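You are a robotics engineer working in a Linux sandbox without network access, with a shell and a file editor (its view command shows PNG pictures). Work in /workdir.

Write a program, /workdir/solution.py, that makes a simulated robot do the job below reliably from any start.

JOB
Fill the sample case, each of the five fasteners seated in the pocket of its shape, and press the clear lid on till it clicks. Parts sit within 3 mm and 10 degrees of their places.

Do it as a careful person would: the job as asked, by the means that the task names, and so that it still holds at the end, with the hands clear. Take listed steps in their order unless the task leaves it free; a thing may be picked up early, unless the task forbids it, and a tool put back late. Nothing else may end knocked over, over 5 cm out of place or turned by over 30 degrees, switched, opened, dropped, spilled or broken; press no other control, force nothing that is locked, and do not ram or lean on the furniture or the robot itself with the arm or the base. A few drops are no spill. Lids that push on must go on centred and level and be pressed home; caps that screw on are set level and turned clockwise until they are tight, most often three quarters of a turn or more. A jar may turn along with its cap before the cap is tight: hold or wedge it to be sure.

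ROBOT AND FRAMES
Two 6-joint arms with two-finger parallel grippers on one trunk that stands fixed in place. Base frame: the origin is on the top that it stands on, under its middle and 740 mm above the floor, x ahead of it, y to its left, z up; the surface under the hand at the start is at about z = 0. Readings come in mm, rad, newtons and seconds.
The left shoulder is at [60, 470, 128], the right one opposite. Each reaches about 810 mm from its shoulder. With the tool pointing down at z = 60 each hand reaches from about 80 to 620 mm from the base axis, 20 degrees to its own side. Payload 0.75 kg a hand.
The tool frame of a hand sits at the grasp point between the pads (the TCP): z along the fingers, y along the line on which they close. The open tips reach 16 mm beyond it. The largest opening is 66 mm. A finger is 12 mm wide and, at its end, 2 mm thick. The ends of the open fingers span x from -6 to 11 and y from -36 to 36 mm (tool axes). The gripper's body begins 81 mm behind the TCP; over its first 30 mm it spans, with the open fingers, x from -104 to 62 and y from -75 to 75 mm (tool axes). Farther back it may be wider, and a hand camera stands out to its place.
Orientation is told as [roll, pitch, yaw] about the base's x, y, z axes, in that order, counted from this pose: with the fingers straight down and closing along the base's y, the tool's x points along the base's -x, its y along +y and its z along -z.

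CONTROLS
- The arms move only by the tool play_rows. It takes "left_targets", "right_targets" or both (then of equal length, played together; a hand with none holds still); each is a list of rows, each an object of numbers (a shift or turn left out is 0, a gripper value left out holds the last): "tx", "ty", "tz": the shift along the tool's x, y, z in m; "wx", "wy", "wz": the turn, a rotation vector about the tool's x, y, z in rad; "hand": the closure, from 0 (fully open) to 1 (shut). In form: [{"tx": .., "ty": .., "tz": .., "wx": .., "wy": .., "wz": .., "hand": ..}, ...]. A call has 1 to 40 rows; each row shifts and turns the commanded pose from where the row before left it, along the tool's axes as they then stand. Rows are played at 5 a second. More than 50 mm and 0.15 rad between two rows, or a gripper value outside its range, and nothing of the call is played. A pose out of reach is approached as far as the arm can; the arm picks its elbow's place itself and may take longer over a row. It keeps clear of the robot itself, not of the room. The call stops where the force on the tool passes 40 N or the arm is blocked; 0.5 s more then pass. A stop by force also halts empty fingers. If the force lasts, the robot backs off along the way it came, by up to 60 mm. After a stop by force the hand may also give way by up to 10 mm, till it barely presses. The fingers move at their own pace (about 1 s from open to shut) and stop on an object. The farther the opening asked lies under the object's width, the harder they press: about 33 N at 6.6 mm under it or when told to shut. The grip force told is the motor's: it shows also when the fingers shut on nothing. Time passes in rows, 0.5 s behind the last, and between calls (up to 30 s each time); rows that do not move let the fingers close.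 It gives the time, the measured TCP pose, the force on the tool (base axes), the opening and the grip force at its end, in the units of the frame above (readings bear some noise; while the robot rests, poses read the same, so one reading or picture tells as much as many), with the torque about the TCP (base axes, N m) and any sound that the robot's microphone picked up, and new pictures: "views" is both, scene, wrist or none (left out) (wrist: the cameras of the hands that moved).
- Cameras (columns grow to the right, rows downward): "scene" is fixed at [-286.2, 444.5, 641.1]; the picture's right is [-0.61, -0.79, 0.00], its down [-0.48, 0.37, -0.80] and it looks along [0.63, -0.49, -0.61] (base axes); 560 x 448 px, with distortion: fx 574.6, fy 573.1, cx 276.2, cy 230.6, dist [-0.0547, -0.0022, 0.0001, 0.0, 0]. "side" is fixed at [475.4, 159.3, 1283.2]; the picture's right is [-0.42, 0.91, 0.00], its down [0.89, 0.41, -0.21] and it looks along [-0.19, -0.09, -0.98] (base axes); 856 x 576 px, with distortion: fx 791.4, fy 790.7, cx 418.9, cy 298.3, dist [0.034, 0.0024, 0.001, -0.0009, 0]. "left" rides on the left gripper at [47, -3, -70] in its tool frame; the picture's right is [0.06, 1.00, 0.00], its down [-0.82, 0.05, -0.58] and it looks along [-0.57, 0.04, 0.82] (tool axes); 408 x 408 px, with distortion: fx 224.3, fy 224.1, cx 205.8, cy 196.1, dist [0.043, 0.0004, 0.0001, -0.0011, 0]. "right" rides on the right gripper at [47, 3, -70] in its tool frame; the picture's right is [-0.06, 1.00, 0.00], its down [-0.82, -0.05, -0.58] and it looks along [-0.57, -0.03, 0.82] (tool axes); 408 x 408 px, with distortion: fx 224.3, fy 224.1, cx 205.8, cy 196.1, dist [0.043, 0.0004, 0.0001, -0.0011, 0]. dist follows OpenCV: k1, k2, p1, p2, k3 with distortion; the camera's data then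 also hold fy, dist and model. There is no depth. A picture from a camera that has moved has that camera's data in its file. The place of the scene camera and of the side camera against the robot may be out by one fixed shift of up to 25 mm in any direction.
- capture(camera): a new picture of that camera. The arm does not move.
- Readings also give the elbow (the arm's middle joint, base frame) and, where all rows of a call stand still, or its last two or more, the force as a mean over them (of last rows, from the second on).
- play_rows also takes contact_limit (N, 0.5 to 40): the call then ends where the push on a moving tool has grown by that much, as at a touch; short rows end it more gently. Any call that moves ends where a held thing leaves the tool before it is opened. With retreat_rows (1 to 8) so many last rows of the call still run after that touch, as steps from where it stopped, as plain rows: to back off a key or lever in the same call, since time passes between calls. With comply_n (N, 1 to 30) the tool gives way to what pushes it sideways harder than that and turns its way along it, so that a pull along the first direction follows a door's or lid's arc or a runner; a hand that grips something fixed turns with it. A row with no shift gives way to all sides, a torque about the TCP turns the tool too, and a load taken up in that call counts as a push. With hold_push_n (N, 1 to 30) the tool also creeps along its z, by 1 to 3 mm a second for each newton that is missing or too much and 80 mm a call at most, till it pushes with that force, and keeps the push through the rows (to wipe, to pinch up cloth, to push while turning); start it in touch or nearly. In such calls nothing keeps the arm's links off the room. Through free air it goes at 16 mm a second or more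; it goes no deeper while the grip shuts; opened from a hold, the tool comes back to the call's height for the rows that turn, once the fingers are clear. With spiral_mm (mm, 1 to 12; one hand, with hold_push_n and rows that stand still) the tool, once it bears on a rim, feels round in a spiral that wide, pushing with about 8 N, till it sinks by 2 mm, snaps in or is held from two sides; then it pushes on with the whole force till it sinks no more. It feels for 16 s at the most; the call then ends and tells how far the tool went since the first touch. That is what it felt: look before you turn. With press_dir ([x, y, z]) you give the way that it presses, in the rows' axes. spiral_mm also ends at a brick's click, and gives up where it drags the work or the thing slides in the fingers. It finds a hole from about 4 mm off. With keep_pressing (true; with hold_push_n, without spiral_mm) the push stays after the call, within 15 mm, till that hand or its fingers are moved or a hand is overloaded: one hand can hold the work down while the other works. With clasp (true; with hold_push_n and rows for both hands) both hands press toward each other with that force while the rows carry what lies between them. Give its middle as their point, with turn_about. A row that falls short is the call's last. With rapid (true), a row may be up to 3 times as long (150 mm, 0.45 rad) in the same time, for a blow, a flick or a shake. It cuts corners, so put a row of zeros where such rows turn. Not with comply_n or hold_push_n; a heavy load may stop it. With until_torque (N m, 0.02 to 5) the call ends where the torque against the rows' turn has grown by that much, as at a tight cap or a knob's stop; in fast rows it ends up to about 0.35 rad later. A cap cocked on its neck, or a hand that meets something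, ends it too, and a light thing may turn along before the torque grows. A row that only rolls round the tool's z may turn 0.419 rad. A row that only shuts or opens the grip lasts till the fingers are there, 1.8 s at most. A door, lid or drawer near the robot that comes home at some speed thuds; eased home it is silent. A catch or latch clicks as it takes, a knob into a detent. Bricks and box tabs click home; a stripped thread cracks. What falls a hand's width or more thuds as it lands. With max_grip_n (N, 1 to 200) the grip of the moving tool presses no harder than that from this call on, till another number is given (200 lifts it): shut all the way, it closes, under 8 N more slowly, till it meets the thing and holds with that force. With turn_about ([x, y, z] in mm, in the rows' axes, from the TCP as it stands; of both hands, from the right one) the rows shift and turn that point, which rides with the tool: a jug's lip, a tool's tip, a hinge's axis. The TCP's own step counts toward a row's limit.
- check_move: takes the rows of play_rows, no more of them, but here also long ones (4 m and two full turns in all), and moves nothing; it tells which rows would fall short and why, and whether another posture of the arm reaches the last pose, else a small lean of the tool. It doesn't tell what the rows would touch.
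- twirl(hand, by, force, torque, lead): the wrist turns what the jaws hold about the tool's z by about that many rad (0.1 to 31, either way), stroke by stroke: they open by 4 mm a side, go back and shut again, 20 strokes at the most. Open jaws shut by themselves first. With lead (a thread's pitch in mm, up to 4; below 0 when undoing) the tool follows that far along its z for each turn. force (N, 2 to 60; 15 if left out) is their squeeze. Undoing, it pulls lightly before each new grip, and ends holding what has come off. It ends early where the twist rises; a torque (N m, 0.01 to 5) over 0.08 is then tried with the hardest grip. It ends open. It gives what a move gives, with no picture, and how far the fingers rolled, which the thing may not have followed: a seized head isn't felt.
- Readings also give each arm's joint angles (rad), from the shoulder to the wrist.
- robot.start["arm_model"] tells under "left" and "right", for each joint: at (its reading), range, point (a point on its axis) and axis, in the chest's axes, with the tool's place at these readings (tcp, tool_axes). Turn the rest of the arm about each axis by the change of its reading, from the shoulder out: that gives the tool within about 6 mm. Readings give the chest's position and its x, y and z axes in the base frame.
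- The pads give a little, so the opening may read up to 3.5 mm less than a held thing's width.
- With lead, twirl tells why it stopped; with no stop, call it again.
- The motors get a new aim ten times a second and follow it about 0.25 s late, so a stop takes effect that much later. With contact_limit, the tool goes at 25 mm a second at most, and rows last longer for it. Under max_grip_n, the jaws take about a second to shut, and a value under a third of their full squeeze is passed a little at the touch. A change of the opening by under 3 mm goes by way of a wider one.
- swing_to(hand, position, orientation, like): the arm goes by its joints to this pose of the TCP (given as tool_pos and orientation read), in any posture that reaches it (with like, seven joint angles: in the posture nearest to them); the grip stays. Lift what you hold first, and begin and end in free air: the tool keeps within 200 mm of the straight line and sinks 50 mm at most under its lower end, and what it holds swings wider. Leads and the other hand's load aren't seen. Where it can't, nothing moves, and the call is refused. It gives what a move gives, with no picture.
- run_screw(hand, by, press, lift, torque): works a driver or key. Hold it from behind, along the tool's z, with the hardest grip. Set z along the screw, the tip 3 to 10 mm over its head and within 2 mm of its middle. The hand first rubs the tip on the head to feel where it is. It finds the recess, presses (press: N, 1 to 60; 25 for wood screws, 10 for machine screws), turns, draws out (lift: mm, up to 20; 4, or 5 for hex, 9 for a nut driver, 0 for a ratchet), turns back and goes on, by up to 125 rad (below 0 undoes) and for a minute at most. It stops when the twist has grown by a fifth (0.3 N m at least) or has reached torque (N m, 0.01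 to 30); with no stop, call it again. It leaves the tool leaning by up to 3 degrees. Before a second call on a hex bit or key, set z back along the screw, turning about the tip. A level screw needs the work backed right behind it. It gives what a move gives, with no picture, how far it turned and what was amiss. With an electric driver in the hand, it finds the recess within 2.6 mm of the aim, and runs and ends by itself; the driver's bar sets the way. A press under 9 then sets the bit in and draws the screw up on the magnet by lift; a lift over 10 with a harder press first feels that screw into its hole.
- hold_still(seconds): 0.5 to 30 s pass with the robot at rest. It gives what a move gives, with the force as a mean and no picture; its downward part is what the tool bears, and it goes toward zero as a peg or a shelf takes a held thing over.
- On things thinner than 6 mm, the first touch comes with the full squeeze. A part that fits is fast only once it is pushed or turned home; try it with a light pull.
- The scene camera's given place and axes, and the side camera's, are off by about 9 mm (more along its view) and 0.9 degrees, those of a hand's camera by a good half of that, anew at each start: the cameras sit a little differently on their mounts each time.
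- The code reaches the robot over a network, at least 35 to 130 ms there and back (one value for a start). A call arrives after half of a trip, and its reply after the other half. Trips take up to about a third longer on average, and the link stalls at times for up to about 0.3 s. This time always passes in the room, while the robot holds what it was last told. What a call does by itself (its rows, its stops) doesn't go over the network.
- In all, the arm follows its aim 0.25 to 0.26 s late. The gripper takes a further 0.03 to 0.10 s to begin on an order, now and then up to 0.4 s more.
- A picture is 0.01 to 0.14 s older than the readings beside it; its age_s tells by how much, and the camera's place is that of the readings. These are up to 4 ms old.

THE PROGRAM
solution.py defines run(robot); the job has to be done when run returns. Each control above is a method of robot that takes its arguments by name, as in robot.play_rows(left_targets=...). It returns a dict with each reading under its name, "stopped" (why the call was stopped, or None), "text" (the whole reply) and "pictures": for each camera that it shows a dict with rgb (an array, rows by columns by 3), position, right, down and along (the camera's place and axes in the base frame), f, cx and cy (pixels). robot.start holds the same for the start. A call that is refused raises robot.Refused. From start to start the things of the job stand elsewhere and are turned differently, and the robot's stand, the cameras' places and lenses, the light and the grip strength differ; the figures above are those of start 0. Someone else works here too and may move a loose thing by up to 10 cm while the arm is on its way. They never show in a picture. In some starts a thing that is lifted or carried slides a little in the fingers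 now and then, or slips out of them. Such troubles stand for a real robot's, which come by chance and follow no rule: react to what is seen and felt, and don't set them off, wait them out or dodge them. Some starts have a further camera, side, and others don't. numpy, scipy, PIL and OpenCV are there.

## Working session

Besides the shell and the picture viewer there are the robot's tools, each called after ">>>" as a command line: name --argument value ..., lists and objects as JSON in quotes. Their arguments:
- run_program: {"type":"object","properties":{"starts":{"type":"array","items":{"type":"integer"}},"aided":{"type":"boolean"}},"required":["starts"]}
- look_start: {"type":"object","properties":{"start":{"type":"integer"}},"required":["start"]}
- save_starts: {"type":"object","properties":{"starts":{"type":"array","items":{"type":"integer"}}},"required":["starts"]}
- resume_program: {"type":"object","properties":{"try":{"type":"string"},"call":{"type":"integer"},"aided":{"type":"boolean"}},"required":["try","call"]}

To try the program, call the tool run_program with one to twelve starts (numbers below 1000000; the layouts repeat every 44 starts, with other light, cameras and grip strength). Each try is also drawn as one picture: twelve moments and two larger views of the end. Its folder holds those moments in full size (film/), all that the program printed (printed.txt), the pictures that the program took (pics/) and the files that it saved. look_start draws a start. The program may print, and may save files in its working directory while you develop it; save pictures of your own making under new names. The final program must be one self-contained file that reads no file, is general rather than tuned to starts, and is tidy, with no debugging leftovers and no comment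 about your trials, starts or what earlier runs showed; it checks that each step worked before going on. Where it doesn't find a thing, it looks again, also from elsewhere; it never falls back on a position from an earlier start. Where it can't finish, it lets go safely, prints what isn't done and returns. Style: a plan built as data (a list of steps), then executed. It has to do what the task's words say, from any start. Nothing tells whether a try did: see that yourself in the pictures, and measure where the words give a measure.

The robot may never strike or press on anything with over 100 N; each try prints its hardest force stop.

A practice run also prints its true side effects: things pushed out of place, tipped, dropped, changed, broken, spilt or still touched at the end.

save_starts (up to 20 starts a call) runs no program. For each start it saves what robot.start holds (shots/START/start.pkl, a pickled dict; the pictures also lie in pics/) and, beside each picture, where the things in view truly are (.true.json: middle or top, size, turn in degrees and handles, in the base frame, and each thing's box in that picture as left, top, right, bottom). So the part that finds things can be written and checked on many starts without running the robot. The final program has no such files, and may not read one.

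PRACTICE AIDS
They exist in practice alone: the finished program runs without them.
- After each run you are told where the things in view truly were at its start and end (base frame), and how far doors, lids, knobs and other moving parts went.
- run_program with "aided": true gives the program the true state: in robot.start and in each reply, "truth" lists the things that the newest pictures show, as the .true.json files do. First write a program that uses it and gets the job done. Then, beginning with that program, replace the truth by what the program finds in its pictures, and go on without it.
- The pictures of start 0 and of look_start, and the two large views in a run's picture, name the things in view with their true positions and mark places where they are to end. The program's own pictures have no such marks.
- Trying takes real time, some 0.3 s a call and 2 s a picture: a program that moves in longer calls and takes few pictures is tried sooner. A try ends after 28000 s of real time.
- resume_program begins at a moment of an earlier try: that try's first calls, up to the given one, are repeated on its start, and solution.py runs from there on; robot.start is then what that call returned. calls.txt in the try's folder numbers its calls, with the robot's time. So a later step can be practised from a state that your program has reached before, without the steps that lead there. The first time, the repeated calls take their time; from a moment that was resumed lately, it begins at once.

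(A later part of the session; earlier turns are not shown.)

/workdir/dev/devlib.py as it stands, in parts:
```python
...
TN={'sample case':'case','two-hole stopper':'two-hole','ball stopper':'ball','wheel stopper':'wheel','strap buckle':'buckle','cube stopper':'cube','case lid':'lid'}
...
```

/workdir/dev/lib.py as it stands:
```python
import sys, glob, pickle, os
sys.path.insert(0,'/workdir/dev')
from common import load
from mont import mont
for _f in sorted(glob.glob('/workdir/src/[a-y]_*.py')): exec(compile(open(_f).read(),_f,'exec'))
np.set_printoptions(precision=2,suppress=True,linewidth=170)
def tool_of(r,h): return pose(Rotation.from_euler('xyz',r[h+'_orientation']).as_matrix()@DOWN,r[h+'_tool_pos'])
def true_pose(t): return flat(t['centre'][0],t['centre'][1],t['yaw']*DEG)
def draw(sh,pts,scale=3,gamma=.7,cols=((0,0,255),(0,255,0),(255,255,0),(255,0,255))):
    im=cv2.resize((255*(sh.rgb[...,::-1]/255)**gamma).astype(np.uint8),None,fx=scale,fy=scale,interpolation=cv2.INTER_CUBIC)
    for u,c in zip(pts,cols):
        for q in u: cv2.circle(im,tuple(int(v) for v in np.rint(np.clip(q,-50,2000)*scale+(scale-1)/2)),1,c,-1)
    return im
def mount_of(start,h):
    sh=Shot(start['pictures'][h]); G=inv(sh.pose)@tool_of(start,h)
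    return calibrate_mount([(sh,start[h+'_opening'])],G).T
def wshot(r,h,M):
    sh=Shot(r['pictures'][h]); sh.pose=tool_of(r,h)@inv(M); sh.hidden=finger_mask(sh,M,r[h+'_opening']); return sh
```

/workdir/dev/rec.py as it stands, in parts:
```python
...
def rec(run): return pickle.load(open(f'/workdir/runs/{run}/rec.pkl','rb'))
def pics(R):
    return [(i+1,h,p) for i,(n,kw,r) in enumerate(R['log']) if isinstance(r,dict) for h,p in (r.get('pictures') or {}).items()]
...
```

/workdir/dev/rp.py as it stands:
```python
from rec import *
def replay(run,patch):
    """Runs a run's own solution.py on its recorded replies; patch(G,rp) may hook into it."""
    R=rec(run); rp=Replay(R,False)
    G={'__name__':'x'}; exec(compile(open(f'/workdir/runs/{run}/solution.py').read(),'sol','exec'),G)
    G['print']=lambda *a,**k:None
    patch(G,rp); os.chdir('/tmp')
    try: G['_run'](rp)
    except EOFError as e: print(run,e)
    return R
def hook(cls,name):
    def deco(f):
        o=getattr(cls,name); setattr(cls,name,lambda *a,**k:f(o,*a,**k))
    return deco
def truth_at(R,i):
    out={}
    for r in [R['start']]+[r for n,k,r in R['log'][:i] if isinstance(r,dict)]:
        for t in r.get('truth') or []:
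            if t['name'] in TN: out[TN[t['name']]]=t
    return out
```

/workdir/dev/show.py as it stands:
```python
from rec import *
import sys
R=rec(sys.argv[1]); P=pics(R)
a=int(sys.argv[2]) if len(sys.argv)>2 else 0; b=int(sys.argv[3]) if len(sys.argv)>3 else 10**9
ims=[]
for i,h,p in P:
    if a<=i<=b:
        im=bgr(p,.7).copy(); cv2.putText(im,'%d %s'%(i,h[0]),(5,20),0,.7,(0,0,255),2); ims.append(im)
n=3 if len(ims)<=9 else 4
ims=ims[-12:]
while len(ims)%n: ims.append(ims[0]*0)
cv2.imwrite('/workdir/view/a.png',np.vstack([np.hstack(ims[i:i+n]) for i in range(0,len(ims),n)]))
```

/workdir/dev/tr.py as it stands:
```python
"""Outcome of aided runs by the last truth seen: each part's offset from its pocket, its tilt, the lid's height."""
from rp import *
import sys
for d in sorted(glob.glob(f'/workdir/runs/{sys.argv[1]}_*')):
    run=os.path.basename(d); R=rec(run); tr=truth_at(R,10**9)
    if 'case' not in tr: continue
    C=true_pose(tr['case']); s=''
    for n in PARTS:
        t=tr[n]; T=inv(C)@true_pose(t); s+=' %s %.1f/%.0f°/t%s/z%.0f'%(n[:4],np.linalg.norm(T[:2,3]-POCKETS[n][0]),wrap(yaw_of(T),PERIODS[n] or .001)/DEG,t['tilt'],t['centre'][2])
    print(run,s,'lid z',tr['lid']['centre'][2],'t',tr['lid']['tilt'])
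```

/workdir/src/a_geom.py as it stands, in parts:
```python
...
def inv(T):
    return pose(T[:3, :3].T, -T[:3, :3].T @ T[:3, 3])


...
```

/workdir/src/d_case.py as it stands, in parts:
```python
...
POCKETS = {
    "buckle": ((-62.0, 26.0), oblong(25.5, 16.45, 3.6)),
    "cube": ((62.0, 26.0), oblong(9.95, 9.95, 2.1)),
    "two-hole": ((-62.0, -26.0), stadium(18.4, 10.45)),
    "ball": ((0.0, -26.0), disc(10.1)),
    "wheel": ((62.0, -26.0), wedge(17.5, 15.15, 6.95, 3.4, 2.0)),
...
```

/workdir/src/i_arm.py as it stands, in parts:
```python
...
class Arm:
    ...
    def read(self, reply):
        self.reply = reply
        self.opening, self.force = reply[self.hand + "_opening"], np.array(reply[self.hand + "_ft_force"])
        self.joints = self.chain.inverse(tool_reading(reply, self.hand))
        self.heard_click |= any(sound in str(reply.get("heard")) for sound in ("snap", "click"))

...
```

>>> run_program --starts '[19,20,21,22,23,25,26,27,29,31,32,34]' --aided true

```text
start 19: the program ran to its end; ended at 484 s after 396 calls; force stops 0; side effects: none; picture: runs/033_start19/film.png
truly, at the start (base frame, mm): sample case middle [218.0, 88.0, 11.0], turned -62.0 degrees; two-hole stopper middle [394.0, 16.0, 7.0], turned -174.0 degrees; ball stopper middle [531.0, 13.0, 11.0], turned 163.0 degrees; wheel stopper middle [398.0, 392.0, 7.0], turned 40.0 degrees; strap buckle middle [323.0, -137.0, 7.0], turned 77.0 degrees; cube stopper middle [292.0, 357.0, 11.0], turned 0.0 degrees; case lid middle [422.0, 165.0, 25.0], turned -107.0 degrees; scrap tray middle [335.0, -280.0, 13.0], turned -90.0 degrees; stock carton middle [655.0, 150.0, 50.0], turned -93.0 degrees; stock carton middle [645.0, 420.0, 60.0], turned -88.0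 degrees; dispenser foot middle [325.0, -480.0, 49.0], turned -90.0 degrees
truly, at the end (base frame, mm): sample case middle [219.0, 92.0, 11.0], turned -62.0 degrees; two-hole stopper middle [167.0, 134.0, 22.0], turned -62.0 degrees; ball stopper middle [195.0, 80.0, 26.0], turned -140.0 degrees; wheel stopper middle [225.0, 25.0, 22.0], turned -61.0 degrees; strap buckle middle [213.0, 159.0, 22.0], turned -62.0 degrees; cube stopper middle [271.0, 49.0, 26.0], turned -152.0 degrees; case lid middle [219.0, 92.0, 34.0], turned 118.0 degrees; dispenser foot middle [325.0, -480.0, 49.0], turned -90.0 degrees; scrap tray middle [335.0, -280.0, 13.0], turned -90.0 degrees; leaflet middle [604.0, -480.0, 133.0], turned -90.0 degrees; spool middle [305.0, -650.0, 29.0], turned -90.0 degrees; stock carton middle [645.0, 420.0, 60.0], turned -88.0 degrees; empty spool middle [415.0, -720.0, 29.0], turned -90.0 degrees; stock carton middle [655.0, 150.0, 50.0], turned -93.0 degrees
seat the two-hole: the two-hole isn't where it was
The case is filled and its lid has clicked home.

start 20: the program ran to its end; ended at 385 s after 345 calls; force stops 0; side effects: none; picture: runs/033_start20/film.png
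truly, at the start (base frame, mm): sample case middle [164.0, 203.0, 11.0], turned -176.0 degrees; two-hole stopper middle [336.0, -31.0, 7.0], turned 35.0 degrees; ball stopper middle [41.0, 101.0, 11.0], turned -40.0 degrees; wheel stopper middle [194.0, 51.0, 7.0], turned -25.0 degrees; strap buckle middle [468.0, 28.0, 7.0], turned 8.0 degrees; cube stopper middle [244.0, 381.0, 11.0], turned 79.0 degrees; case lid middle [361.0, 228.0, 25.0], turned -84.0 degrees; leaflet middle [554.0, -380.0, 133.0], turned -90.0 degrees; empty spool middle [365.0, -620.0, 29.0], turned -90.0 degrees; spool middle [255.0, -550.0, 29.0], turned -90.0 degrees; dispenser foot middle [275.0, -380.0, 49.0], turned -90.0 degrees; stock carton middle [605.0, 250.0, 50.0], turned -93.0 degrees; scrap tray middle [285.0, -180.0, 13.0], turned -90.0 degrees; stock carton middle [595.0, 520.0, 60.0], turned -88.0 degrees
truly, at the end (base frame, mm): sample case middle [163.0, 205.0, 11.0], turned -176.0 degrees; two-hole stopper middle [222.0, 236.0, 22.0], turned 4.0 degrees; ball stopper middle [160.0, 231.0, 26.0], turned 123.0 degrees; wheel stopper middle [100.0, 226.0, 22.0], turned -176.0 degrees; strap buckle middle [226.0, 184.0, 22.0], turned 4.0 degrees; cube stopper middle [103.0, 175.0, 26.0], turned 4.0 degrees; case lid middle [163.0, 205.0, 34.0], turned 4.0 degrees; leaflet middle [554.0, -380.0, 133.0], turned -90.0 degrees; dispenser foot middle [275.0, -380.0, 49.0], turned -90.0 degrees; spool middle [255.0, -550.0, 29.0], turned -90.0 degrees; empty spool middle [365.0, -620.0, 29.0], turned -90.0 degrees; stock carton middle [595.0, 520.0, 60.0], turned -88.0 degrees; stock carton middle [605.0, 250.0, 50.0], turned -93.0 degrees; scrap tray middle [285.0, -180.0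, 13.0], turned -90.0 degrees
The case is filled and its lid has clicked home.

start 21: the program ran to its end; ended at 398 s after 368 calls; force stops 0; side effects: none; picture: runs/033_start21/film.png
truly, at the start (base frame, mm): sample case middle [362.0, 127.0, 11.0], turned -151.0 degrees; two-hole stopper middle [521.0, 109.0, 7.0], turned -120.0 degrees; ball stopper middle [283.0, -37.0, 11.0], turned 128.0 degrees; wheel stopper middle [154.0, 228.0, 7.0], turned 134.0 degrees; strap buckle middle [183.0, 47.0, 7.0], turned 102.0 degrees; cube stopper middle [473.0, 313.0, 11.0], turned 104.0 degrees; case lid middle [335.0, 363.0, 25.0], turned 35.0 degrees; dispenser foot middle [325.0, -480.0, 49.0], turned -90.0 degrees; leaflet middle [604.0, -480.0, 133.0], turned -90.0 degrees; spool middle [305.0, -650.0, 29.0], turned -90.0 degrees; scrap tray middle [335.0, -280.0, 13.0], turned -90.0 degrees; empty spool middle [415.0, -720.0, 29.0], turned -90.0 degrees; stock carton middle [645.0, 420.0, 60.0], turned -88.0 degrees; stock carton middle [655.0, 150.0, 50.0], turned -93.0 degrees
truly, at the end (base frame, mm): sample case middle [364.0, 126.0, 11.0], turned -152.0 degrees; two-hole stopper middle [406.0, 179.0, 22.0], turned -152.0 degrees; ball stopper middle [352.0, 148.0, 26.0], turned 29.0 degrees; wheel stopper middle [297.0, 120.0, 22.0], turned -152.0 degrees; strap buckle middle [431.0, 133.0, 22.0], turned 29.0 degrees; cube stopper middle [322.0, 75.0, 26.0], turned 28.0 degrees; case lid middle [364.0, 126.0, 34.0], turned -152.0 degrees; dispenser foot middle [325.0, -480.0, 49.0], turned -90.0 degrees; leaflet middle [604.0, -480.0, 133.0], turned -90.0 degrees; spool middle [305.0, -650.0, 29.0], turned -90.0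 degrees; scrap tray middle [335.0, -280.0, 13.0], turned -90.0 degrees; empty spool middle [415.0, -720.0, 29.0], turned -90.0 degrees; stock carton middle [645.0, 420.0, 60.0], turned -88.0 degrees; stock carton middle [655.0, 150.0, 50.0], turned -93.0 degrees
seat the wheel: the wheel isn't where it was
The case is filled and its lid has clicked home.

start 22: the program ran to its end; ended at 465 s after 395 calls; force stops 0; side effects: none; picture: runs/033_start22/film.png
truly, at the start (base frame, mm): sample case middle [202.0, 106.0, 11.0], turned -179.0 degrees; two-hole stopper middle [364.0, -136.0, 7.0], turned -32.0 degrees; ball stopper middle [345.0, -63.0, 11.0], turned 96.0 degrees; wheel stopper middle [173.0, 227.0, 7.0], turned -24.0 degrees; strap buckle middle [243.0, -133.0, 7.0], turned -138.0 degrees; cube stopper middle [399.0, 22.0, 11.0], turned -28.0 degrees; case lid middle [417.0, 256.0, 25.0], turned -76.0 degrees; scrap tray middle [335.0, -280.0, 13.0], turned -90.0 degrees; stock carton middle [655.0, 150.0, 50.0], turned -93.0 degrees; dispenser foot middle [325.0, -480.0, 49.0], turned -90.0 degrees
truly, at the end (base frame, mm): sample case middle [202.0, 105.0, 11.0], turned -179.0 degrees; two-hole stopper middle [264.0, 133.0, 22.0], turned -179.0 degrees; ball stopper middle [202.0, 132.0, 26.0], turned -74.0 degrees; wheel stopper middle [140.0, 131.0, 22.0], turned -179.0 degrees; strap buckle middle [264.0, 80.0, 22.0], turned 1.0 degrees; cube stopper middle [141.0, 79.0, 26.0], turned -179.0 degrees; case lid middle [202.0, 105.0, 34.0], turned 1.0 degrees; dispenser foot middle [325.0, -480.0, 49.0], turned -90.0 degrees; scrap tray middle [335.0, -280.0, 13.0], turned -90.0 degrees; leaflet middle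 [604.0, -480.0, 133.0], turned -90.0 degrees; spool middle [305.0, -650.0, 29.0], turned -90.0 degrees; stock carton middle [645.0, 420.0, 60.0], turned -88.0 degrees; empty spool middle [415.0, -720.0, 29.0], turned -90.0 degrees; stock carton middle [655.0, 150.0, 50.0], turned -93.0 degrees
The case is filled and its lid has clicked home.

start 23: the program ran to its end; ended at 381 s after 333 calls; force stops 0; side effects: none; picture: runs/033_start23/film.png
truly, at the start (base frame, mm): sample case middle [194.0, 275.0, 11.0], turned 165.0 degrees; two-hole stopper middle [528.0, 286.0, 7.0], turned -165.0 degrees; ball stopper middle [172.0, 37.0, 11.0], turned 118.0 degrees; wheel stopper middle [177.0, 118.0, 7.0], turned -39.0 degrees; strap buckle middle [243.0, 35.0, 7.0], turned 124.0 degrees; cube stopper middle [494.0, 205.0, 11.0], turned 95.0 degrees; case lid middle [386.0, 6.0, 25.0], turned -84.0 degrees; dispenser foot middle [325.0, -430.0, 49.0], turned -90.0 degrees; spool middle [305.0, -600.0, 29.0], turned -90.0 degrees; leaflet middle [604.0, -430.0, 133.0], turned -90.0 degrees; empty spool middle [415.0, -670.0, 29.0], turned -90.0 degrees; scrap tray middle [335.0, -230.0, 13.0], turned -90.0 degrees; stock carton middle [645.0, 470.0, 60.0], turned -88.0 degrees
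truly, at the end (base frame, mm): sample case middle [194.0, 275.0, 11.0], turned 165.0 degrees; two-hole stopper middle [260.0, 284.0, 22.0], turned 165.0 degrees; ball stopper middle [202.0, 300.0, 26.0], turned 53.0 degrees; wheel stopper middle [141.0, 316.0, 22.0], turned 165.0 degrees; strap buckle middle [246.0, 234.0, 22.0], turned -16.0 degrees; cube stopper middle [127.0, 267.0, 26.0], turned -105.0 degrees; case lid middle [194.0, 275.0, 34.0], turned 165.0 degrees; dispenser foot middle [325.0, -430.0, 49.0], turned -90.0 degrees; spool middle [305.0, -600.0, 29.0], turned -90.0 degrees; leaflet middle [604.0, -430.0, 133.0], turned -90.0 degrees; empty spool middle [415.0, -670.0, 29.0], turned -90.0 degrees; scrap tray middle [335.0, -230.0, 13.0], turned -90.0 degrees; stock carton middle [645.0, 470.0, 60.0], turned -88.0 degrees; stock carton middle [655.0, 200.0, 50.0], turned -93.0 degrees
The case is filled and its lid has clicked home.

start 25: the program ran to its end; ended at 436 s after 382 calls; force stops 0; side effects: none; picture: runs/033_start25/film.png
truly, at the start (base frame, mm): sample case middle [57.0, 156.0, 11.0], turned -174.0 degrees; two-hole stopper middle [113.0, 22.0, 7.0], turned 54.0 degrees; ball stopper middle [265.0, 158.0, 11.0], turned 162.0 degrees; wheel stopper middle [197.0, 322.0, 7.0], turned 86.0 degrees; strap buckle middle [327.0, -36.0, 7.0], turned -150.0 degrees; cube stopper middle [262.0, 315.0, 11.0], turned 38.0 degrees; case lid middle [388.0, 176.0, 25.0], turned 76.0 degrees; leaflet middle [504.0, -430.0, 133.0], turned -90.0 degrees; stock carton middle [545.0, 470.0, 60.0], turned -88.0 degrees; dispenser foot middle [225.0, -430.0, 49.0], turned -90.0 degrees; empty spool middle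 [315.0, -670.0, 29.0], turned -90.0 degrees; spool middle [205.0, -600.0, 29.0], turned -90.0 degrees; stock carton middle [555.0, 200.0, 50.0], turned -93.0 degrees; scrap tray middle [235.0, -230.0, 13.0], turned -90.0 degrees
truly, at the end (base frame, mm): sample case middle [57.0, 157.0, 11.0], turned -174.0 degrees; two-hole stopper middle [116.0, 190.0, 22.0], turned 7.0 degrees; ball stopper middle [54.0, 184.0, 26.0], turned -21.0 degrees; wheel stopper middle [-7.0, 176.0, 22.0], turned -173.0 degrees; strap buckle middle [121.0, 138.0, 22.0], turned -174.0 degrees; cube stopper middle [-2.0, 125.0, 26.0], turned 6.0 degrees; case lid middle [57.0, 157.0, 34.0], turned -174.0 degrees; leaflet middle [504.0, -430.0, 133.0], turned -90.0 degrees; stock carton middle [545.0, 470.0, 60.0], turned -88.0 degrees; dispenser foot middle [225.0, -430.0, 49.0], turned -90.0 degrees; empty spool middle [315.0, -670.0, 29.0], turned -90.0 degrees; spool middle [205.0, -600.0, 29.0], turned -90.0 degrees; stock carton middle [555.0, 200.0, 50.0], turned -93.0 degrees; scrap tray middle [235.0, -230.0, 13.0], turned -90.0 degrees
The case is filled and its lid has clicked home.

start 26: the program ran to its end; ended at 436 s after 377 calls; force stops 0; side effects: none; picture: runs/033_start26/film.png
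truly, at the start (base frame, mm): sample case middle [264.0, 80.0, 11.0], turned -97.0 degrees; two-hole stopper middle [364.0, -65.0, 7.0], turned 121.0 degrees; ball stopper middle [145.0, 251.0, 11.0], turned 99.0 degrees; wheel stopper middle [306.0, 377.0, 7.0], turned 41.0 degrees; strap buckle middle [87.0, 59.0, 7.0], turned 50.0 degrees; cube stopper middle [235.0, 216.0, 11.0], turned 173.0 degrees; case lid middle [450.0, 172.0, 25.0], turned -92.0 degrees; leaflet middle [554.0, -480.0, 133.0], turned -90.0 degrees; dispenser foot middle [275.0, -480.0, 49.0], turned -90.0 degrees; spool middle [255.0, -650.0, 29.0], turned -90.0 degrees; scrap tray middle [285.0, -280.0, 13.0], turned -90.0 degrees; empty spool middle [365.0, -720.0, 29.0], turned -90.0 degrees
truly, at the end (base frame, mm): sample case middle [264.0, 81.0, 11.0], turned -97.0 degrees; two-hole stopper middle [246.0, 146.0, 22.0], turned 83.0 degrees; ball stopper middle [237.0, 86.0, 26.0], turned 2.0 degrees; wheel stopper middle [230.0, 23.0, 22.0], turned -98.0 degrees; strap buckle middle [298.0, 140.0, 22.0], turned -97.0 degrees; cube stopper middle [282.0, 17.0, 26.0], turned -8.0 degrees; case lid middle [264.0, 81.0, 34.0], turned 83.0 degrees; leaflet middle [554.0, -480.0, 133.0], turned -90.0 degrees; dispenser foot middle [275.0, -480.0, 49.0], turned -90.0 degrees; scrap tray middle [285.0, -280.0, 13.0], turned -90.0 degrees; stock carton middle [595.0, 420.0, 60.0], turned -88.0 degrees; spool middle [255.0, -650.0, 29.0], turned -90.0 degrees; empty spool middle [365.0, -720.0, 29.0], turned -90.0 degrees; stock carton middle [605.0, 150.0, 50.0], turned -93.0 degrees
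The case is filled and its lid has clicked home.

start 27: the program ran to its end; ended at 424 s after 388 calls; force stops 0; side effects: none; picture: runs/033_start27/film.png
truly, at the start (base frame, mm): sample case middle [198.0, 147.0, 11.0], turned 85.0 degrees; two-hole stopper middle [256.0, 316.0, 7.0], turned 102.0 degrees; ball stopper middle [98.0, -34.0, 11.0], turned 68.0 degrees; wheel stopper middle [366.0, 256.0, 7.0], turned 64.0 degrees; strap buckle middle [305.0, -75.0, 7.0], turned -28.0 degrees; cube stopper middle [449.0, 325.0, 11.0], turned 138.0 degrees; case lid middle [435.0, 109.0, 25.0], turned 37.0 degrees; scrap tray middle [335.0, -280.0, 13.0], turned -90.0 degrees; stock carton middle [655.0, 150.0, 50.0], turned -93.0 degrees
truly, at the end (base frame, mm): sample case middle [197.0, 146.0, 11.0], turned 85.0 degrees; two-hole stopper middle [217.0, 82.0, 22.0], turned 85.0 degrees; ball stopper middle [223.0, 145.0, 26.0], turned 39.0 degrees; wheel stopper middle [228.0, 206.0, 22.0], turned 85.0 degrees; strap buckle middle [166.0, 86.0, 22.0], turned -95.0 degrees; cube stopper middle [177.0, 211.0, 26.0], turned -5.0 degrees; case lid middle [197.0, 146.0, 34.0], turned 85.0 degrees; dispenser foot middle [325.0, -480.0, 49.0], turned -90.0 degrees; scrap tray middle [335.0, -280.0, 13.0], turned -90.0 degrees; leaflet middle [604.0, -480.0, 133.0], turned -90.0 degrees; spool middle [305.0, -650.0, 29.0], turned -90.0 degrees; stock carton middle [645.0, 420.0, 60.0], turned -88.0 degrees; empty spool middle [415.0, -720.0, 29.0], turned -90.0 degrees; stock carton middle [655.0, 150.0, 50.0], turned -93.0 degrees
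The case is filled and its lid has clicked home.

start 29: the program ran to its end; ended at 417 s after 371 calls; force stops 0; side effects: none; picture: runs/033_start29/film.png
truly, at the start (base frame, mm): sample case middle [305.0, 130.0, 11.0], turned -90.0 degrees; two-hole stopper middle [203.0, 55.0, 7.0], turned -164.0 degrees; ball stopper middle [247.0, -34.0, 11.0], turned -49.0 degrees; wheel stopper middle [104.0, 213.0, 7.0], turned 141.0 degrees; strap buckle middle [312.0, -71.0, 7.0], turned 79.0 degrees; cube stopper middle [307.0, 372.0, 11.0], turned 7.0 degrees; case lid middle [459.0, 223.0, 25.0], turned 95.0 degrees; scrap tray middle [335.0, -280.0, 13.0], turned -90.0 degrees; stock carton middle [655.0, 150.0, 50.0], turned -93.0 degrees; dispenser foot middle [325.0, -480.0, 49.0], turned -90.0 degrees
truly, at the end (base frame, mm): sample case middle [305.0, 131.0, 11.0], turned -90.0 degrees; two-hole stopper middle [279.0, 193.0, 22.0], turned 90.0 degrees; ball stopper middle [278.0, 132.0, 26.0], turned -58.0 degrees; wheel stopper middle [279.0, 70.0, 22.0], turned -91.0 degrees; strap buckle middle [331.0, 193.0, 22.0], turned -91.0 degrees; cube stopper middle [330.0, 70.0, 26.0], turned -180.0 degrees; case lid middle [305.0, 131.0, 34.0], turned -90.0 degrees; dispenser foot middle [325.0, -480.0, 49.0], turned -90.0 degrees; scrap tray middle [335.0, -280.0, 13.0], turned -90.0 degrees; leaflet middle [604.0, -480.0, 133.0], turned -90.0 degrees; spool middle [305.0, -650.0, 29.0], turned -90.0 degrees; stock carton middle [645.0, 420.0, 60.0], turned -88.0 degrees; empty spool middle [415.0, -720.0, 29.0], turned -90.0 degrees; stock carton middle [655.0, 150.0, 50.0], turned -93.0 degrees
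seat the buckle: the buckle isn't where it was
The case is filled and its lid has clicked home.

start 31: the program ran to its end; ended at 333 s after 289 calls; force stops 0; side effects: none; picture: runs/033_start31/film.png
truly, at the start (base frame, mm): sample case middle [267.0, 379.0, 11.0], turned 45.0 degrees; two-hole stopper middle [183.0, -1.0, 7.0], turned 88.0 degrees; ball stopper middle [107.0, 333.0, 11.0], turned 0.0 degrees; wheel stopper middle [179.0, 58.0, 7.0], turned -114.0 degrees; strap buckle middle [257.0, -63.0, 7.0], turned 80.0 degrees; cube stopper middle [484.0, 212.0, 11.0], turned 80.0 degrees; case lid middle [394.0, 120.0, 25.0], turned 92.0 degrees; leaflet middle [554.0, -430.0, 133.0], turned -90.0 degrees; dispenser foot middle [275.0, -430.0, 49.0], turned -90.0 degrees; spool middle [255.0, -600.0, 29.0], turned -90.0 degrees; empty spool middle [365.0, -670.0, 29.0], turned -90.0 degrees; scrap tray middle [285.0, -230.0, 13.0], turned -90.0 degrees; stock carton middle [595.0, 470.0, 60.0], turned -88.0 degrees; stock carton middle [605.0, 200.0, 50.0], turned -93.0 degrees
truly, at the end (base frame, mm): sample case middle [266.0, 379.0, 11.0], turned 45.0 degrees; two-hole stopper middle [241.0, 316.0, 22.0], turned 46.0 degrees; ball stopper middle [107.0, 333.0, 11.0], turned 0.0 degrees; wheel stopper middle [328.0, 405.0, 22.0], turned 45.0 degrees; strap buckle middle [204.0, 353.0, 22.0], turned 45.0 degrees; cube stopper middle [291.0, 441.0, 26.0], turned -135.0 degrees; case lid middle [394.0, 120.0, 25.0], turned 92.0 degrees; leaflet middle [554.0, -430.0, 133.0], turned -90.0 degrees; dispenser foot middle [275.0, -430.0, 49.0], turned -90.0 degrees; stock carton middle [595.0, 470.0, 60.0], turned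 -88.0 degrees; spool middle [255.0, -600.0, 29.0], turned -90.0 degrees; scrap tray middle [285.0, -230.0, 13.0], turned -90.0 degrees; empty spool middle [365.0, -670.0, 29.0], turned -90.0 degrees; stock carton middle [605.0, 200.0, 50.0], turned -93.0 degrees
seat the two-hole: the two-hole isn't where it was
seat the ball: no way to take the ball
seat the ball: no way to take the ball
seat the ball: no way to take the ball
seat the ball: no way to take the ball
seat the ball: no way to take the ball
seat the ball: no way to take the ball
seat the ball: no way to take the ball
seat the ball: no way to take the ball
Not done: seat the ball; check the filling; press the lid on

start 32: the program ran to its end; ended at 415 s after 377 calls; force stops 0; side effects: none; picture: runs/033_start32/film.png
truly, at the start (base frame, mm): sample case middle [257.0, 125.0, 11.0], turned -35.0 degrees; two-hole stopper middle [263.0, -73.0, 7.0], turned 68.0 degrees; ball stopper middle [379.0, -134.0, 11.0], turned 127.0 degrees; wheel stopper middle [317.0, 295.0, 7.0], turned 136.0 degrees; strap buckle middle [489.0, -44.0, 7.0], turned 112.0 degrees; cube stopper middle [189.0, 293.0, 11.0], turned -126.0 degrees; case lid middle [472.0, 177.0, 25.0], turned -87.0 degrees; scrap tray middle [335.0, -280.0, 13.0], turned -90.0 degrees; stock carton middle [655.0, 150.0, 50.0], turned -93.0 degrees; stock carton middle [645.0, 420.0, 60.0], turned -88.0 degrees
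truly, at the end (base frame, mm): sample case middle [256.0, 126.0, 11.0], turned -35.0 degrees; two-hole stopper middle [190.0, 140.0, 22.0], turned -35.0 degrees; ball stopper middle [241.0, 103.0, 26.0], turned 112.0 degrees; wheel stopper middle [292.0, 70.0, 22.0], turned -35.0 degrees; strap buckle middle [220.0, 182.0, 22.0], turned -35.0 degrees; cube stopper middle [321.0, 112.0, 26.0], turned 145.0 degrees; case lid middle [256.0, 126.0, 34.0], turned 145.0 degrees; dispenser foot middle [325.0, -480.0, 49.0], turned -90.0 degrees; scrap tray middle [335.0, -280.0, 13.0], turned -90.0 degrees; leaflet middle [604.0, -480.0, 133.0], turned -90.0 degrees; spool middle [305.0, -650.0, 29.0], turned -90.0 degrees; stock carton middle [645.0, 420.0, 60.0], turned -88.0 degrees; empty spool middle [415.0, -720.0, 29.0], turned -90.0 degrees; stock carton middle [655.0, 150.0, 50.0], turned -93.0 degrees
The case is filled and its lid has clicked home.

start 34: the program ran to its end; ended at 541 s after 488 calls; force stops 0; side effects: none; picture: runs/033_start34/film.png
truly, at the start (base frame, mm): sample case middle [260.0, 203.0, 11.0], turned -150.0 degrees; two-hole stopper middle [244.0, -117.0, 7.0], turned -21.0 degrees; ball stopper middle [435.0, 237.0, 11.0], turned -106.0 degrees; wheel stopper middle [453.0, 322.0, 7.0], turned -124.0 degrees; strap buckle middle [344.0, 50.0, 7.0], turned 95.0 degrees; cube stopper middle [247.0, 352.0, 11.0], turned 119.0 degrees; case lid middle [453.0, 62.0, 25.0], turned 89.0 degrees; scrap tray middle [335.0, -280.0, 13.0], turned -90.0 degrees; stock carton middle [655.0, 150.0, 50.0], turned -93.0 degrees; stock carton middle [645.0, 420.0, 60.0], turned -88.0 degrees
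truly, at the end (base frame, mm): sample case middle [260.0, 203.0, 11.0], turned -150.0 degrees; two-hole stopper middle [244.0, -117.0, 7.0], turned -21.0 degrees; ball stopper middle [247.0, 227.0, 26.0], turned 91.0 degrees; wheel stopper middle [193.0, 195.0, 22.0], turned -150.0 degrees; strap buckle middle [326.0, 211.0, 22.0], turned -150.0 degrees; cube stopper middle [219.0, 150.0, 26.0], turned 119.0 degrees; case lid middle [453.0, 62.0, 25.0], turned 89.0 degrees; scrap tray middle [335.0, -280.0, 13.0], turned -90.0 degrees; stock carton middle [645.0, 420.0, 60.0], turned -88.0 degrees; dispenser foot middle [325.0, -480.0, 49.0], turned -90.0 degrees; leaflet middle [604.0, -480.0, 133.0], turned -90.0 degrees; stock carton middle [655.0, 150.0, 50.0], turned -93.0 degrees
seat the two-hole: the two-hole is nowhere to be seen
seat the two-hole: the two-hole is nowhere to be seen
seat the two-hole: the two-hole is nowhere to be seen
seat the two-hole: the two-hole is nowhere to be seen
seat the two-hole: the two-hole is nowhere to be seen
seat the two-hole: the two-hole is nowhere to be seen
seat the two-hole: the two-hole is nowhere to be seen
seat the two-hole: the two-hole is nowhere to be seen
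Not done: seat the two-hole; check the filling; press the lid on
```

```bash
cd /workdir/dev; python tr.py 033; grep -n "two-" ../runs/033_start34/exp.txt | head -5 | cut -c1-200; grep -n "ball" ../runs/033_start31/exp.txt | head -5| cut -c1-200; python show.py 033_start34 1 45
```

```text
033_start19  buck 0.2/0°/t0/z22 whee 0.2/1°/t0/z22 two- 0.5/0°/t0/z22 cube 0.5/-0°/t0/z26 ball 1.1/-0°/t0/z26 lid z 34.0 t 0
033_start20  buck 0.9/0°/t0/z22 whee 0.9/0°/t0/z22 two- 1.3/0°/t0/z22 cube 0.3/0°/t0/z26 ball 1.2/0°/t0/z26 lid z 34.0 t 0
033_start21  buck 0.9/1°/t0/z22 whee 0.2/0°/t0/z22 two- 1.1/0°/t0/z22 cube 1.2/0°/t0/z26 ball 1.0/-0°/t0/z26 lid z 34.0 t 0
033_start22  buck 0.5/0°/t0/z22 whee 1.2/0°/t0/z22 two- 1.0/0°/t0/z22 cube 1.2/0°/t0/z26 ball 1.1/-0°/t0/z26 lid z 34.0 t 0
033_start23  buck 1.2/-1°/t0/z22 whee 0.2/0°/t0/z22 two- 0.6/0°/t0/z22 cube 1.1/0°/t0/z26 ball 1.3/0°/t0/z26 lid z 34.0 t 0
033_start25  buck 0.5/0°/t0/z22 whee 0.5/1°/t0/z22 two- 0.7/1°/t0/z22 cube 0.3/0°/t0/z26 ball 1.2/0°/t0/z26 lid z 34.0 t 0
033_start26  buck 0.9/0°/t0/z22 whee 0.7/-1°/t0/z22 two- 0.4/0°/t0/z22 cube 0.7/-1°/t0/z26 ball 2.2/-0°/t4/z26 lid z 34.0 t 0
033_start27  buck 0.6/0°/t0/z22 whee 0.6/0°/t0/z22 two- 0.5/0°/t0/z22 cube 1.1/0°/t0/z26 ball 1.3/0°/t7/z26 lid z 34.0 t 0
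033_start29  buck 0.0/-1°/t0/z22 whee 1.0/-1°/t0/z22 two- 0.0/0°/t0/z22 cube 1.4/0°/t0/z26 ball 1.4/-0°/t1/z26 lid z 34.0 t 0
033_start31  buck 0.6/0°/t0/z22 whee 0.6/0°/t0/z22 two- 0.9/1°/t0/z22 cube 0.5/0°/t0/z26 ball 179.5/-0°/t0/z11 lid z 25.0 t 0
033_start32  buck 0.9/0°/t0/z22 whee 0.9/0°/t0/z22 two- 0.4/0°/t0/z22 cube 0.7/0°/t0/z26 ball 1.7/-0°/t5/z26 lid z 34.0 t 0
033_start34  buck 0.8/0°/t0/z22 whee 0.6/0°/t0/z22 two- 377.8/-51°/t0/z7 cube 0.6/-1°/t0/z26 ball 1.5/0°/t0/z26 lid z 25.0 t 0
4:72   find two-hole None None calls 28
24:199   find two-hole None None calls 28
25:199 >> seat the two-hole: the two-hole is nowhere to be seen
26:227   find two-hole None None calls 28
27:227 >> seat the two-hole: the two-hole is nowhere to be seen
6:46   find ball (99,335,0,0°) (112,334,-0,12°) calls 3 ball 0.35/19 ball 0.81/34 ball 0.84/43 ball 0.82/36 ball 1.00/52
45:267   find ball (111,333,-0,13°) (120,337,12,-163° TILT 114) calls 3 ball 0.76/35 ball 0.65/34 ball 0.80/36 ball 0.79/34 ball 0.83/44
46:267 >> seat the ball: no way to take the ball
47:270   find ball (120,337,12,-163° TILT 114) (120,336,12,-162° TILT 114) calls 3 ball 0.69/33 ball 0.78/32 ball 0.67/34 ball 0.65/31 ball 0.84/42
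48:270 >> seat the ball: no way to take the ball
```

View /workdir/view/a.png

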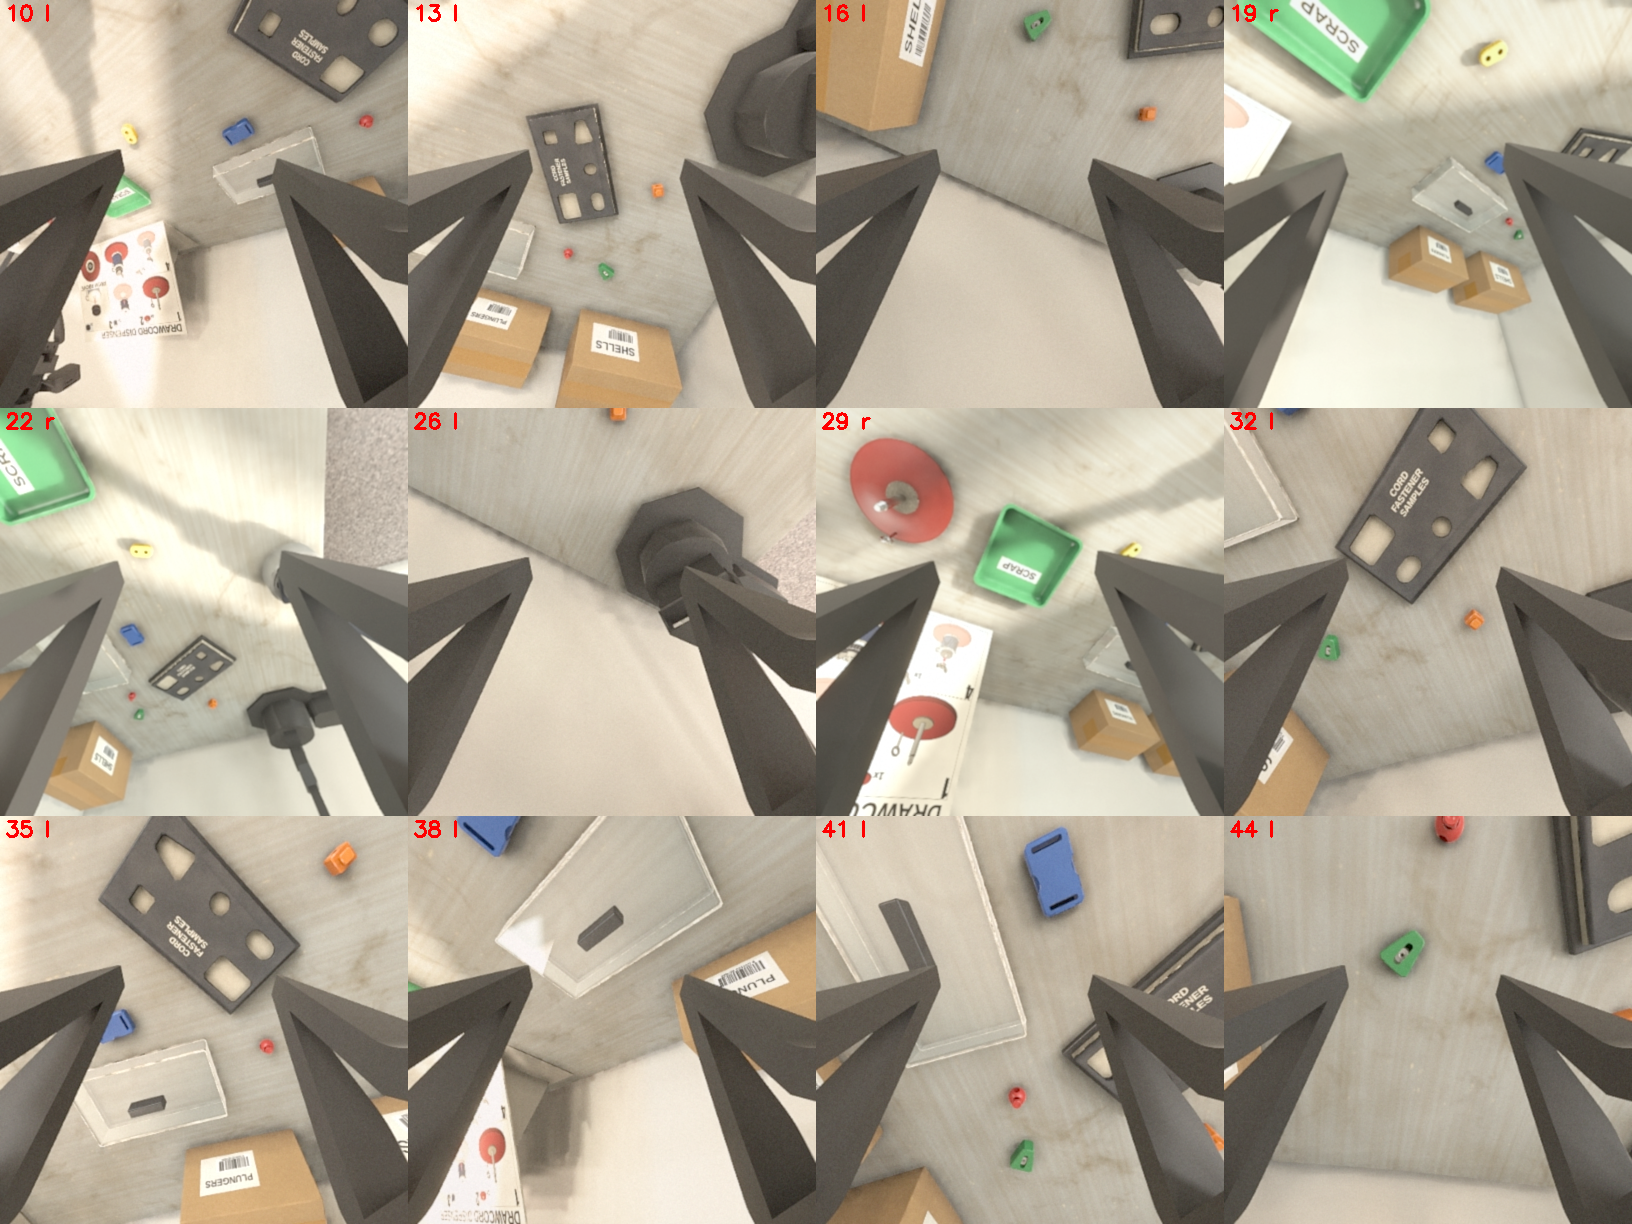

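```bash
cd /workdir/dev; cat > t72.py <<'E'
from rp import *
import sys,re
for d in sorted(glob.glob('/workdir/runs/03[123]_*')):
    run=os.path.basename(d); R=rec(run); s=''; last=None
    for i,(n,k,r) in enumerate(R['log'],1):
        if not isinstance(r,dict) or not r.get('pictures'): continue
        tr={TN.get(t['name']):t for t in r.get('truth') or []}
        if 'ball' in tr and 'case' in tr and tr['ball']['centre'][2]>12:
            t=tr['ball']; T=inv(true_pose(tr['case']))@true_pose(t); o=T[:2,3]-POCKETS['ball'][0]
            cur=(t['centre'][2],t['tilt'])
            if cur!=last: s+=' [%d z%.0f t%d%s]'%(i,t['centre'][2],t['tilt'],' (%.1f %.1f)'%tuple(o) if t['centre'][2]<30 else '')
            last=cur
    L=open(d+'/exp.txt').read().split('\n'); j=[i for i,l in enumerate(L) if 'seat ball' in l]
    print(run[4:],s,'|',L[j[0]-1].split('] [')[-1][:18] if j else '',L[j[0]][-20:] if j else '')
E
python t72.py; python - <<'E'
import sys; sys.path.insert(0,'/workdir/dev')
from rec import *
R=rec('033_start34'); L=[]
for i,h,p in pics(R):
    if i in (10,19,22):
        c={10:(129,134),19:(270,53),22:(142,142)}[i]; a=p['rgb'][c[1]-20:c[1]+20,c[0]-20:c[0]+20]
        m=(a[...,0].astype(int)-a[...,2])>60; print(i,np.percentile(a[m],[10,50,90],axis=0).tolist(),'table',np.median(a[~m],axis=0)); L.append(cv2.resize(a[...,::-1],None,fx=8,fy=8,interpolation=cv2.INTER_NEAREST))
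cv2.imwrite('/workdir/view/a.png',np.hstack(L))
E
```

```text
start11  [373 z90 t1] [375 z48 t1] [381 z36 t1] [389 z28 t0 (-0.7 0.2)] [394 z26 t0 (-1.3 1.0)] | -1.05  1.27  2.58   [-0.49  1.24  0.26]
start18  [315 z92 t1] [317 z52 t1] [321 z36 t0] [342 z28 t1 (0.1 3.2)] [347 z26 t0 (0.8 2.0)] |  2.98  0.09  2.26   [ 1.52 -0.17 -0.36]
start30  [327 z88 t1] [329 z50 t0] [334 z36 t1] [350 z28 t1 (2.0 0.5)] [359 z26 t32 (-2.5 -0.1)] |  1.39  0.17  1.88   ball False 0.57/39 
start9  [357 z90 t1] [359 z50 t1] [365 z36 t1] [385 z27 t1 (1.5 1.0)] [391 z26 t0 (-0.5 0.7)] | -0.66 -1.25  1.87   [ 0.59 -0.25 -0.24]
start11  [327 z88 t1] [329 z50 t1] [334 z35 t0] [364 z28 t1 (-0.2 -0.1)] [370 z26 t0 (-0.7 0.8)] |  0.71 -0.33  2.11   [ 0.05  0.60  0.08]
start12  [279 z92 t0] [281 z51 t0] [285 z36 t1] [307 z27 t1 (2.0 -1.9)] [313 z26 t6 (1.9 -0.9)] [367 z26 t5 (1.9 0.1)] |  1.14 -1.16  1.52   [ 0.66 -0.86 -0.16]
start15  [276 z85 t2] [278 z52 t1] [283 z36 t1] [305 z29 t1 (0.4 0.7)] [311 z26 t0 (0.4 0.7)] | -0.03  0.66  2.88   [ 0.63  1.25  0.05]
start16  [254 z90 t0] [256 z52 t1] [261 z36 t1] [281 z28 t2 (-3.0 2.5)] [283 z47 t1] [288 z36 t1] [302 z28 t1 (-2.0 0.5)] [309 z26 t0 (-0.3 -0.6)] |  0.04  1.03  2.60   [ 0.71 -0.14  0.19]
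start17  [306 z90 t0] [308 z51 t0] [313 z36 t0] [328 z28 t0 (-0.7 1.7)] [334 z26 t8 (0.3 1.5)] [384 z26 t7 (0.3 1.5)] |  0.91  0.98  2.52   [ 1.01  1.18  0.11]
start19  |  
start30  [249 z88 t5] [251 z50 t4] [255 z35 t4] [271 z27 t4 (1.0 0.8)] [278 z26 t1 (1.6 -0.0)] [328 z26 t0 (1.6 -0.0)] |  0.59 -0.15  1.82   [ 0.98 -0.40  0.02]
start9  [281 z89 t1] [283 z49 t0] [287 z35 t1] [305 z27 t1 (0.2 -0.2)] [310 z26 t0 (-1.8 -0.4)] | -0.78  0.09  2.19   [-0.12  0.81  0.08]
start19  [291 z88 t1] [293 z54 t0] [297 z37 t0] [311 z29 t1 (1.1 -1.8)] [318 z26 t0 (-0.7 -0.8)] | -0.92 -0.79  2.71   [-0.47  0.46 -0.07]
start20  [244 z90 t1] [246 z52 t1] [251 z36 t1] [268 z28 t1 (0.2 -0.1)] [273 z26 t0 (0.1 -1.1)] |  0.25  0.70  2.15   [ 0.15 -0.48  0.05]
start21  [266 z85 t0] [268 z52 t1] [273 z35 t0] [290 z26 t1 (-0.6 1.4)] [297 z26 t0 (0.3 0.9)] |  0.61  1.58  1.62   [ 0.41  0.55 -0.16]
start22  [294 z89 t1] [296 z49 t1] [300 z36 t0] [320 z28 t0 (-0.5 0.0)] [327 z26 t0 (-0.5 -1.0)] |  0.26 -0.31  3.51   [-0.02 -0.66  0.07]
start23  [240 z92 t0] [242 z49 t1] [246 z36 t1] [260 z28 t0 (-1.5 0.7)] [265 z26 t1 (-1.5 0.7)] [319 z26 t0 (-1.5 0.7)] |  0.53  0.82  2.02   [ 0.23  0.28 -0.22]
start25  [270 z87 t1] [272 z50 t1] [277 z36 t1] [300 z28 t1 (0.4 0.8)] [306 z26 t0 (0.2 -1.2)] |  0.06  0.45  2.47   [ 0.06 -1.43  0.12]
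start26  [247 z91 t1] [249 z50 t0] [254 z36 t1] [290 z27 t1 (-1.7 -1.4)] [295 z26 t7 (-1.7 -1.4)] [356 z26 t6 (-1.7 -1.4)] | -2.19 -0.76  2.34   [-1.26 -1.14  0.21]
start27  [280 z94 t1] [282 z51 t1] [288 z36 t1] [310 z28 t1 (0.4 -1.1)] [318 z26 t9 (1.3 0.0)] |  0.42  0.89  2.44   [-0.89  1.32  0.27]
start29  [270 z89 t0] [272 z51 t1] [276 z36 t1] [296 z28 t1 (1.0 0.0)] [304 z26 t4 (-1.0 -1.0)] [353 z26 t3 (-1.0 -1.0)] | -0.06  0.32  3.02   [-1.46  1.64 -0.13]
start31  |  
start32  [274 z94 t1] [276 z51 t1] [279 z36 t0] [302 z28 t0 (1.7 -0.9)] [310 z26 t7 (1.7 -0.9)] [359 z26 t6 (1.7 -0.9)] |  0.23 -1.07  1.88   [ 0.08 -1.04 -0.09]
start34  [457 z91 t0] [459 z52 t0] [463 z35 t1] [481 z27 t1 (-1.1 0.1)] [487 z26 t0 (-0.7 -1.3)] | -1.29 -0.03  1.82   [-1.00 -0.65  0.19]
10 [[200.0, 167.0, 85.0], [247.0, 222.0, 139.0], [255.0, 246.0, 172.0]] table [246. 225. 193.]
19 [[160.0, 136.0, 63.0], [239.0, 231.0, 142.0], [247.0, 249.0, 159.0]] table [228. 219. 186.]
22 [[193.7, 168.0, 87.4], [255.0, 248.0, 152.0], [255.0, 255.0, 171.3]] table [254. 246. 210.]
```

View /workdir/view/a.png

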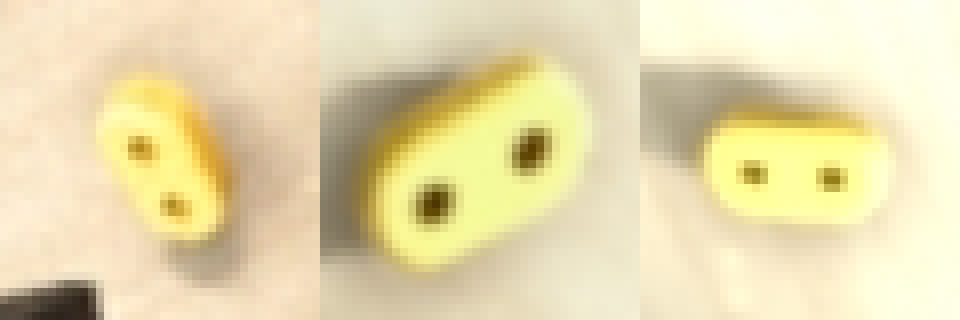

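```bash
cd /workdir/dev; python show.py 033_start31 262 275; python - <<'E'
import re,glob,collections,numpy as np
T=collections.defaultdict(list)
for f in glob.glob('/workdir/runs/03[23]_*/exp.txt'):
    n=None
    for l in open(f):
        m=re.search(r' pick (\S+) (\S+).*lean (\d+)',l)
        if m: n=m.group(1)
        m=re.search(r'opening \S+ tips (\S+)',l)
        if m: T[n].append(float(m.group(1)))
for n,v in T.items(): print(n,np.sort(v))
E
```

```text
buckle [3.  4.1 4.3 4.7 4.8 5.  5.1 5.2 5.5 5.7 5.7 6.1 6.1 6.2 6.3 6.3 6.3 6.7
 6.7 6.8 6.8 6.9]
wheel [4.3 5.2 5.5 5.7 5.8 5.9 6.2 6.2 6.2 6.2 6.4 6.4 6.4 6.5 6.6 6.8 7.1 7.2
 7.5 7.6]
two-hole [2.9 5.1 5.1 5.2 5.9 6.2 6.3 6.4 6.6 6.6 6.6 6.6 6.6 6.7 6.7 6.7 6.8 7.
 7.  7.4]
cube [4.9 6.2 6.4 6.4 6.4 6.5 6.5 6.7 6.7 6.7 6.8 7.  7.2 7.2 7.4 7.5 7.6 7.6
 7.6 7.8]
ball [4.1 4.1 4.2 4.5 4.8 4.9 5.2 5.4 5.4 5.5 5.5 5.6 5.7 5.8 6.  6.1 6.4 6.4]
lid [36.3 36.6 37.  37.2 37.3 37.3 37.5 37.5 37.5 37.6 37.7 37.8 37.9 38.1
 38.4 38.5 38.5 38.5]
```

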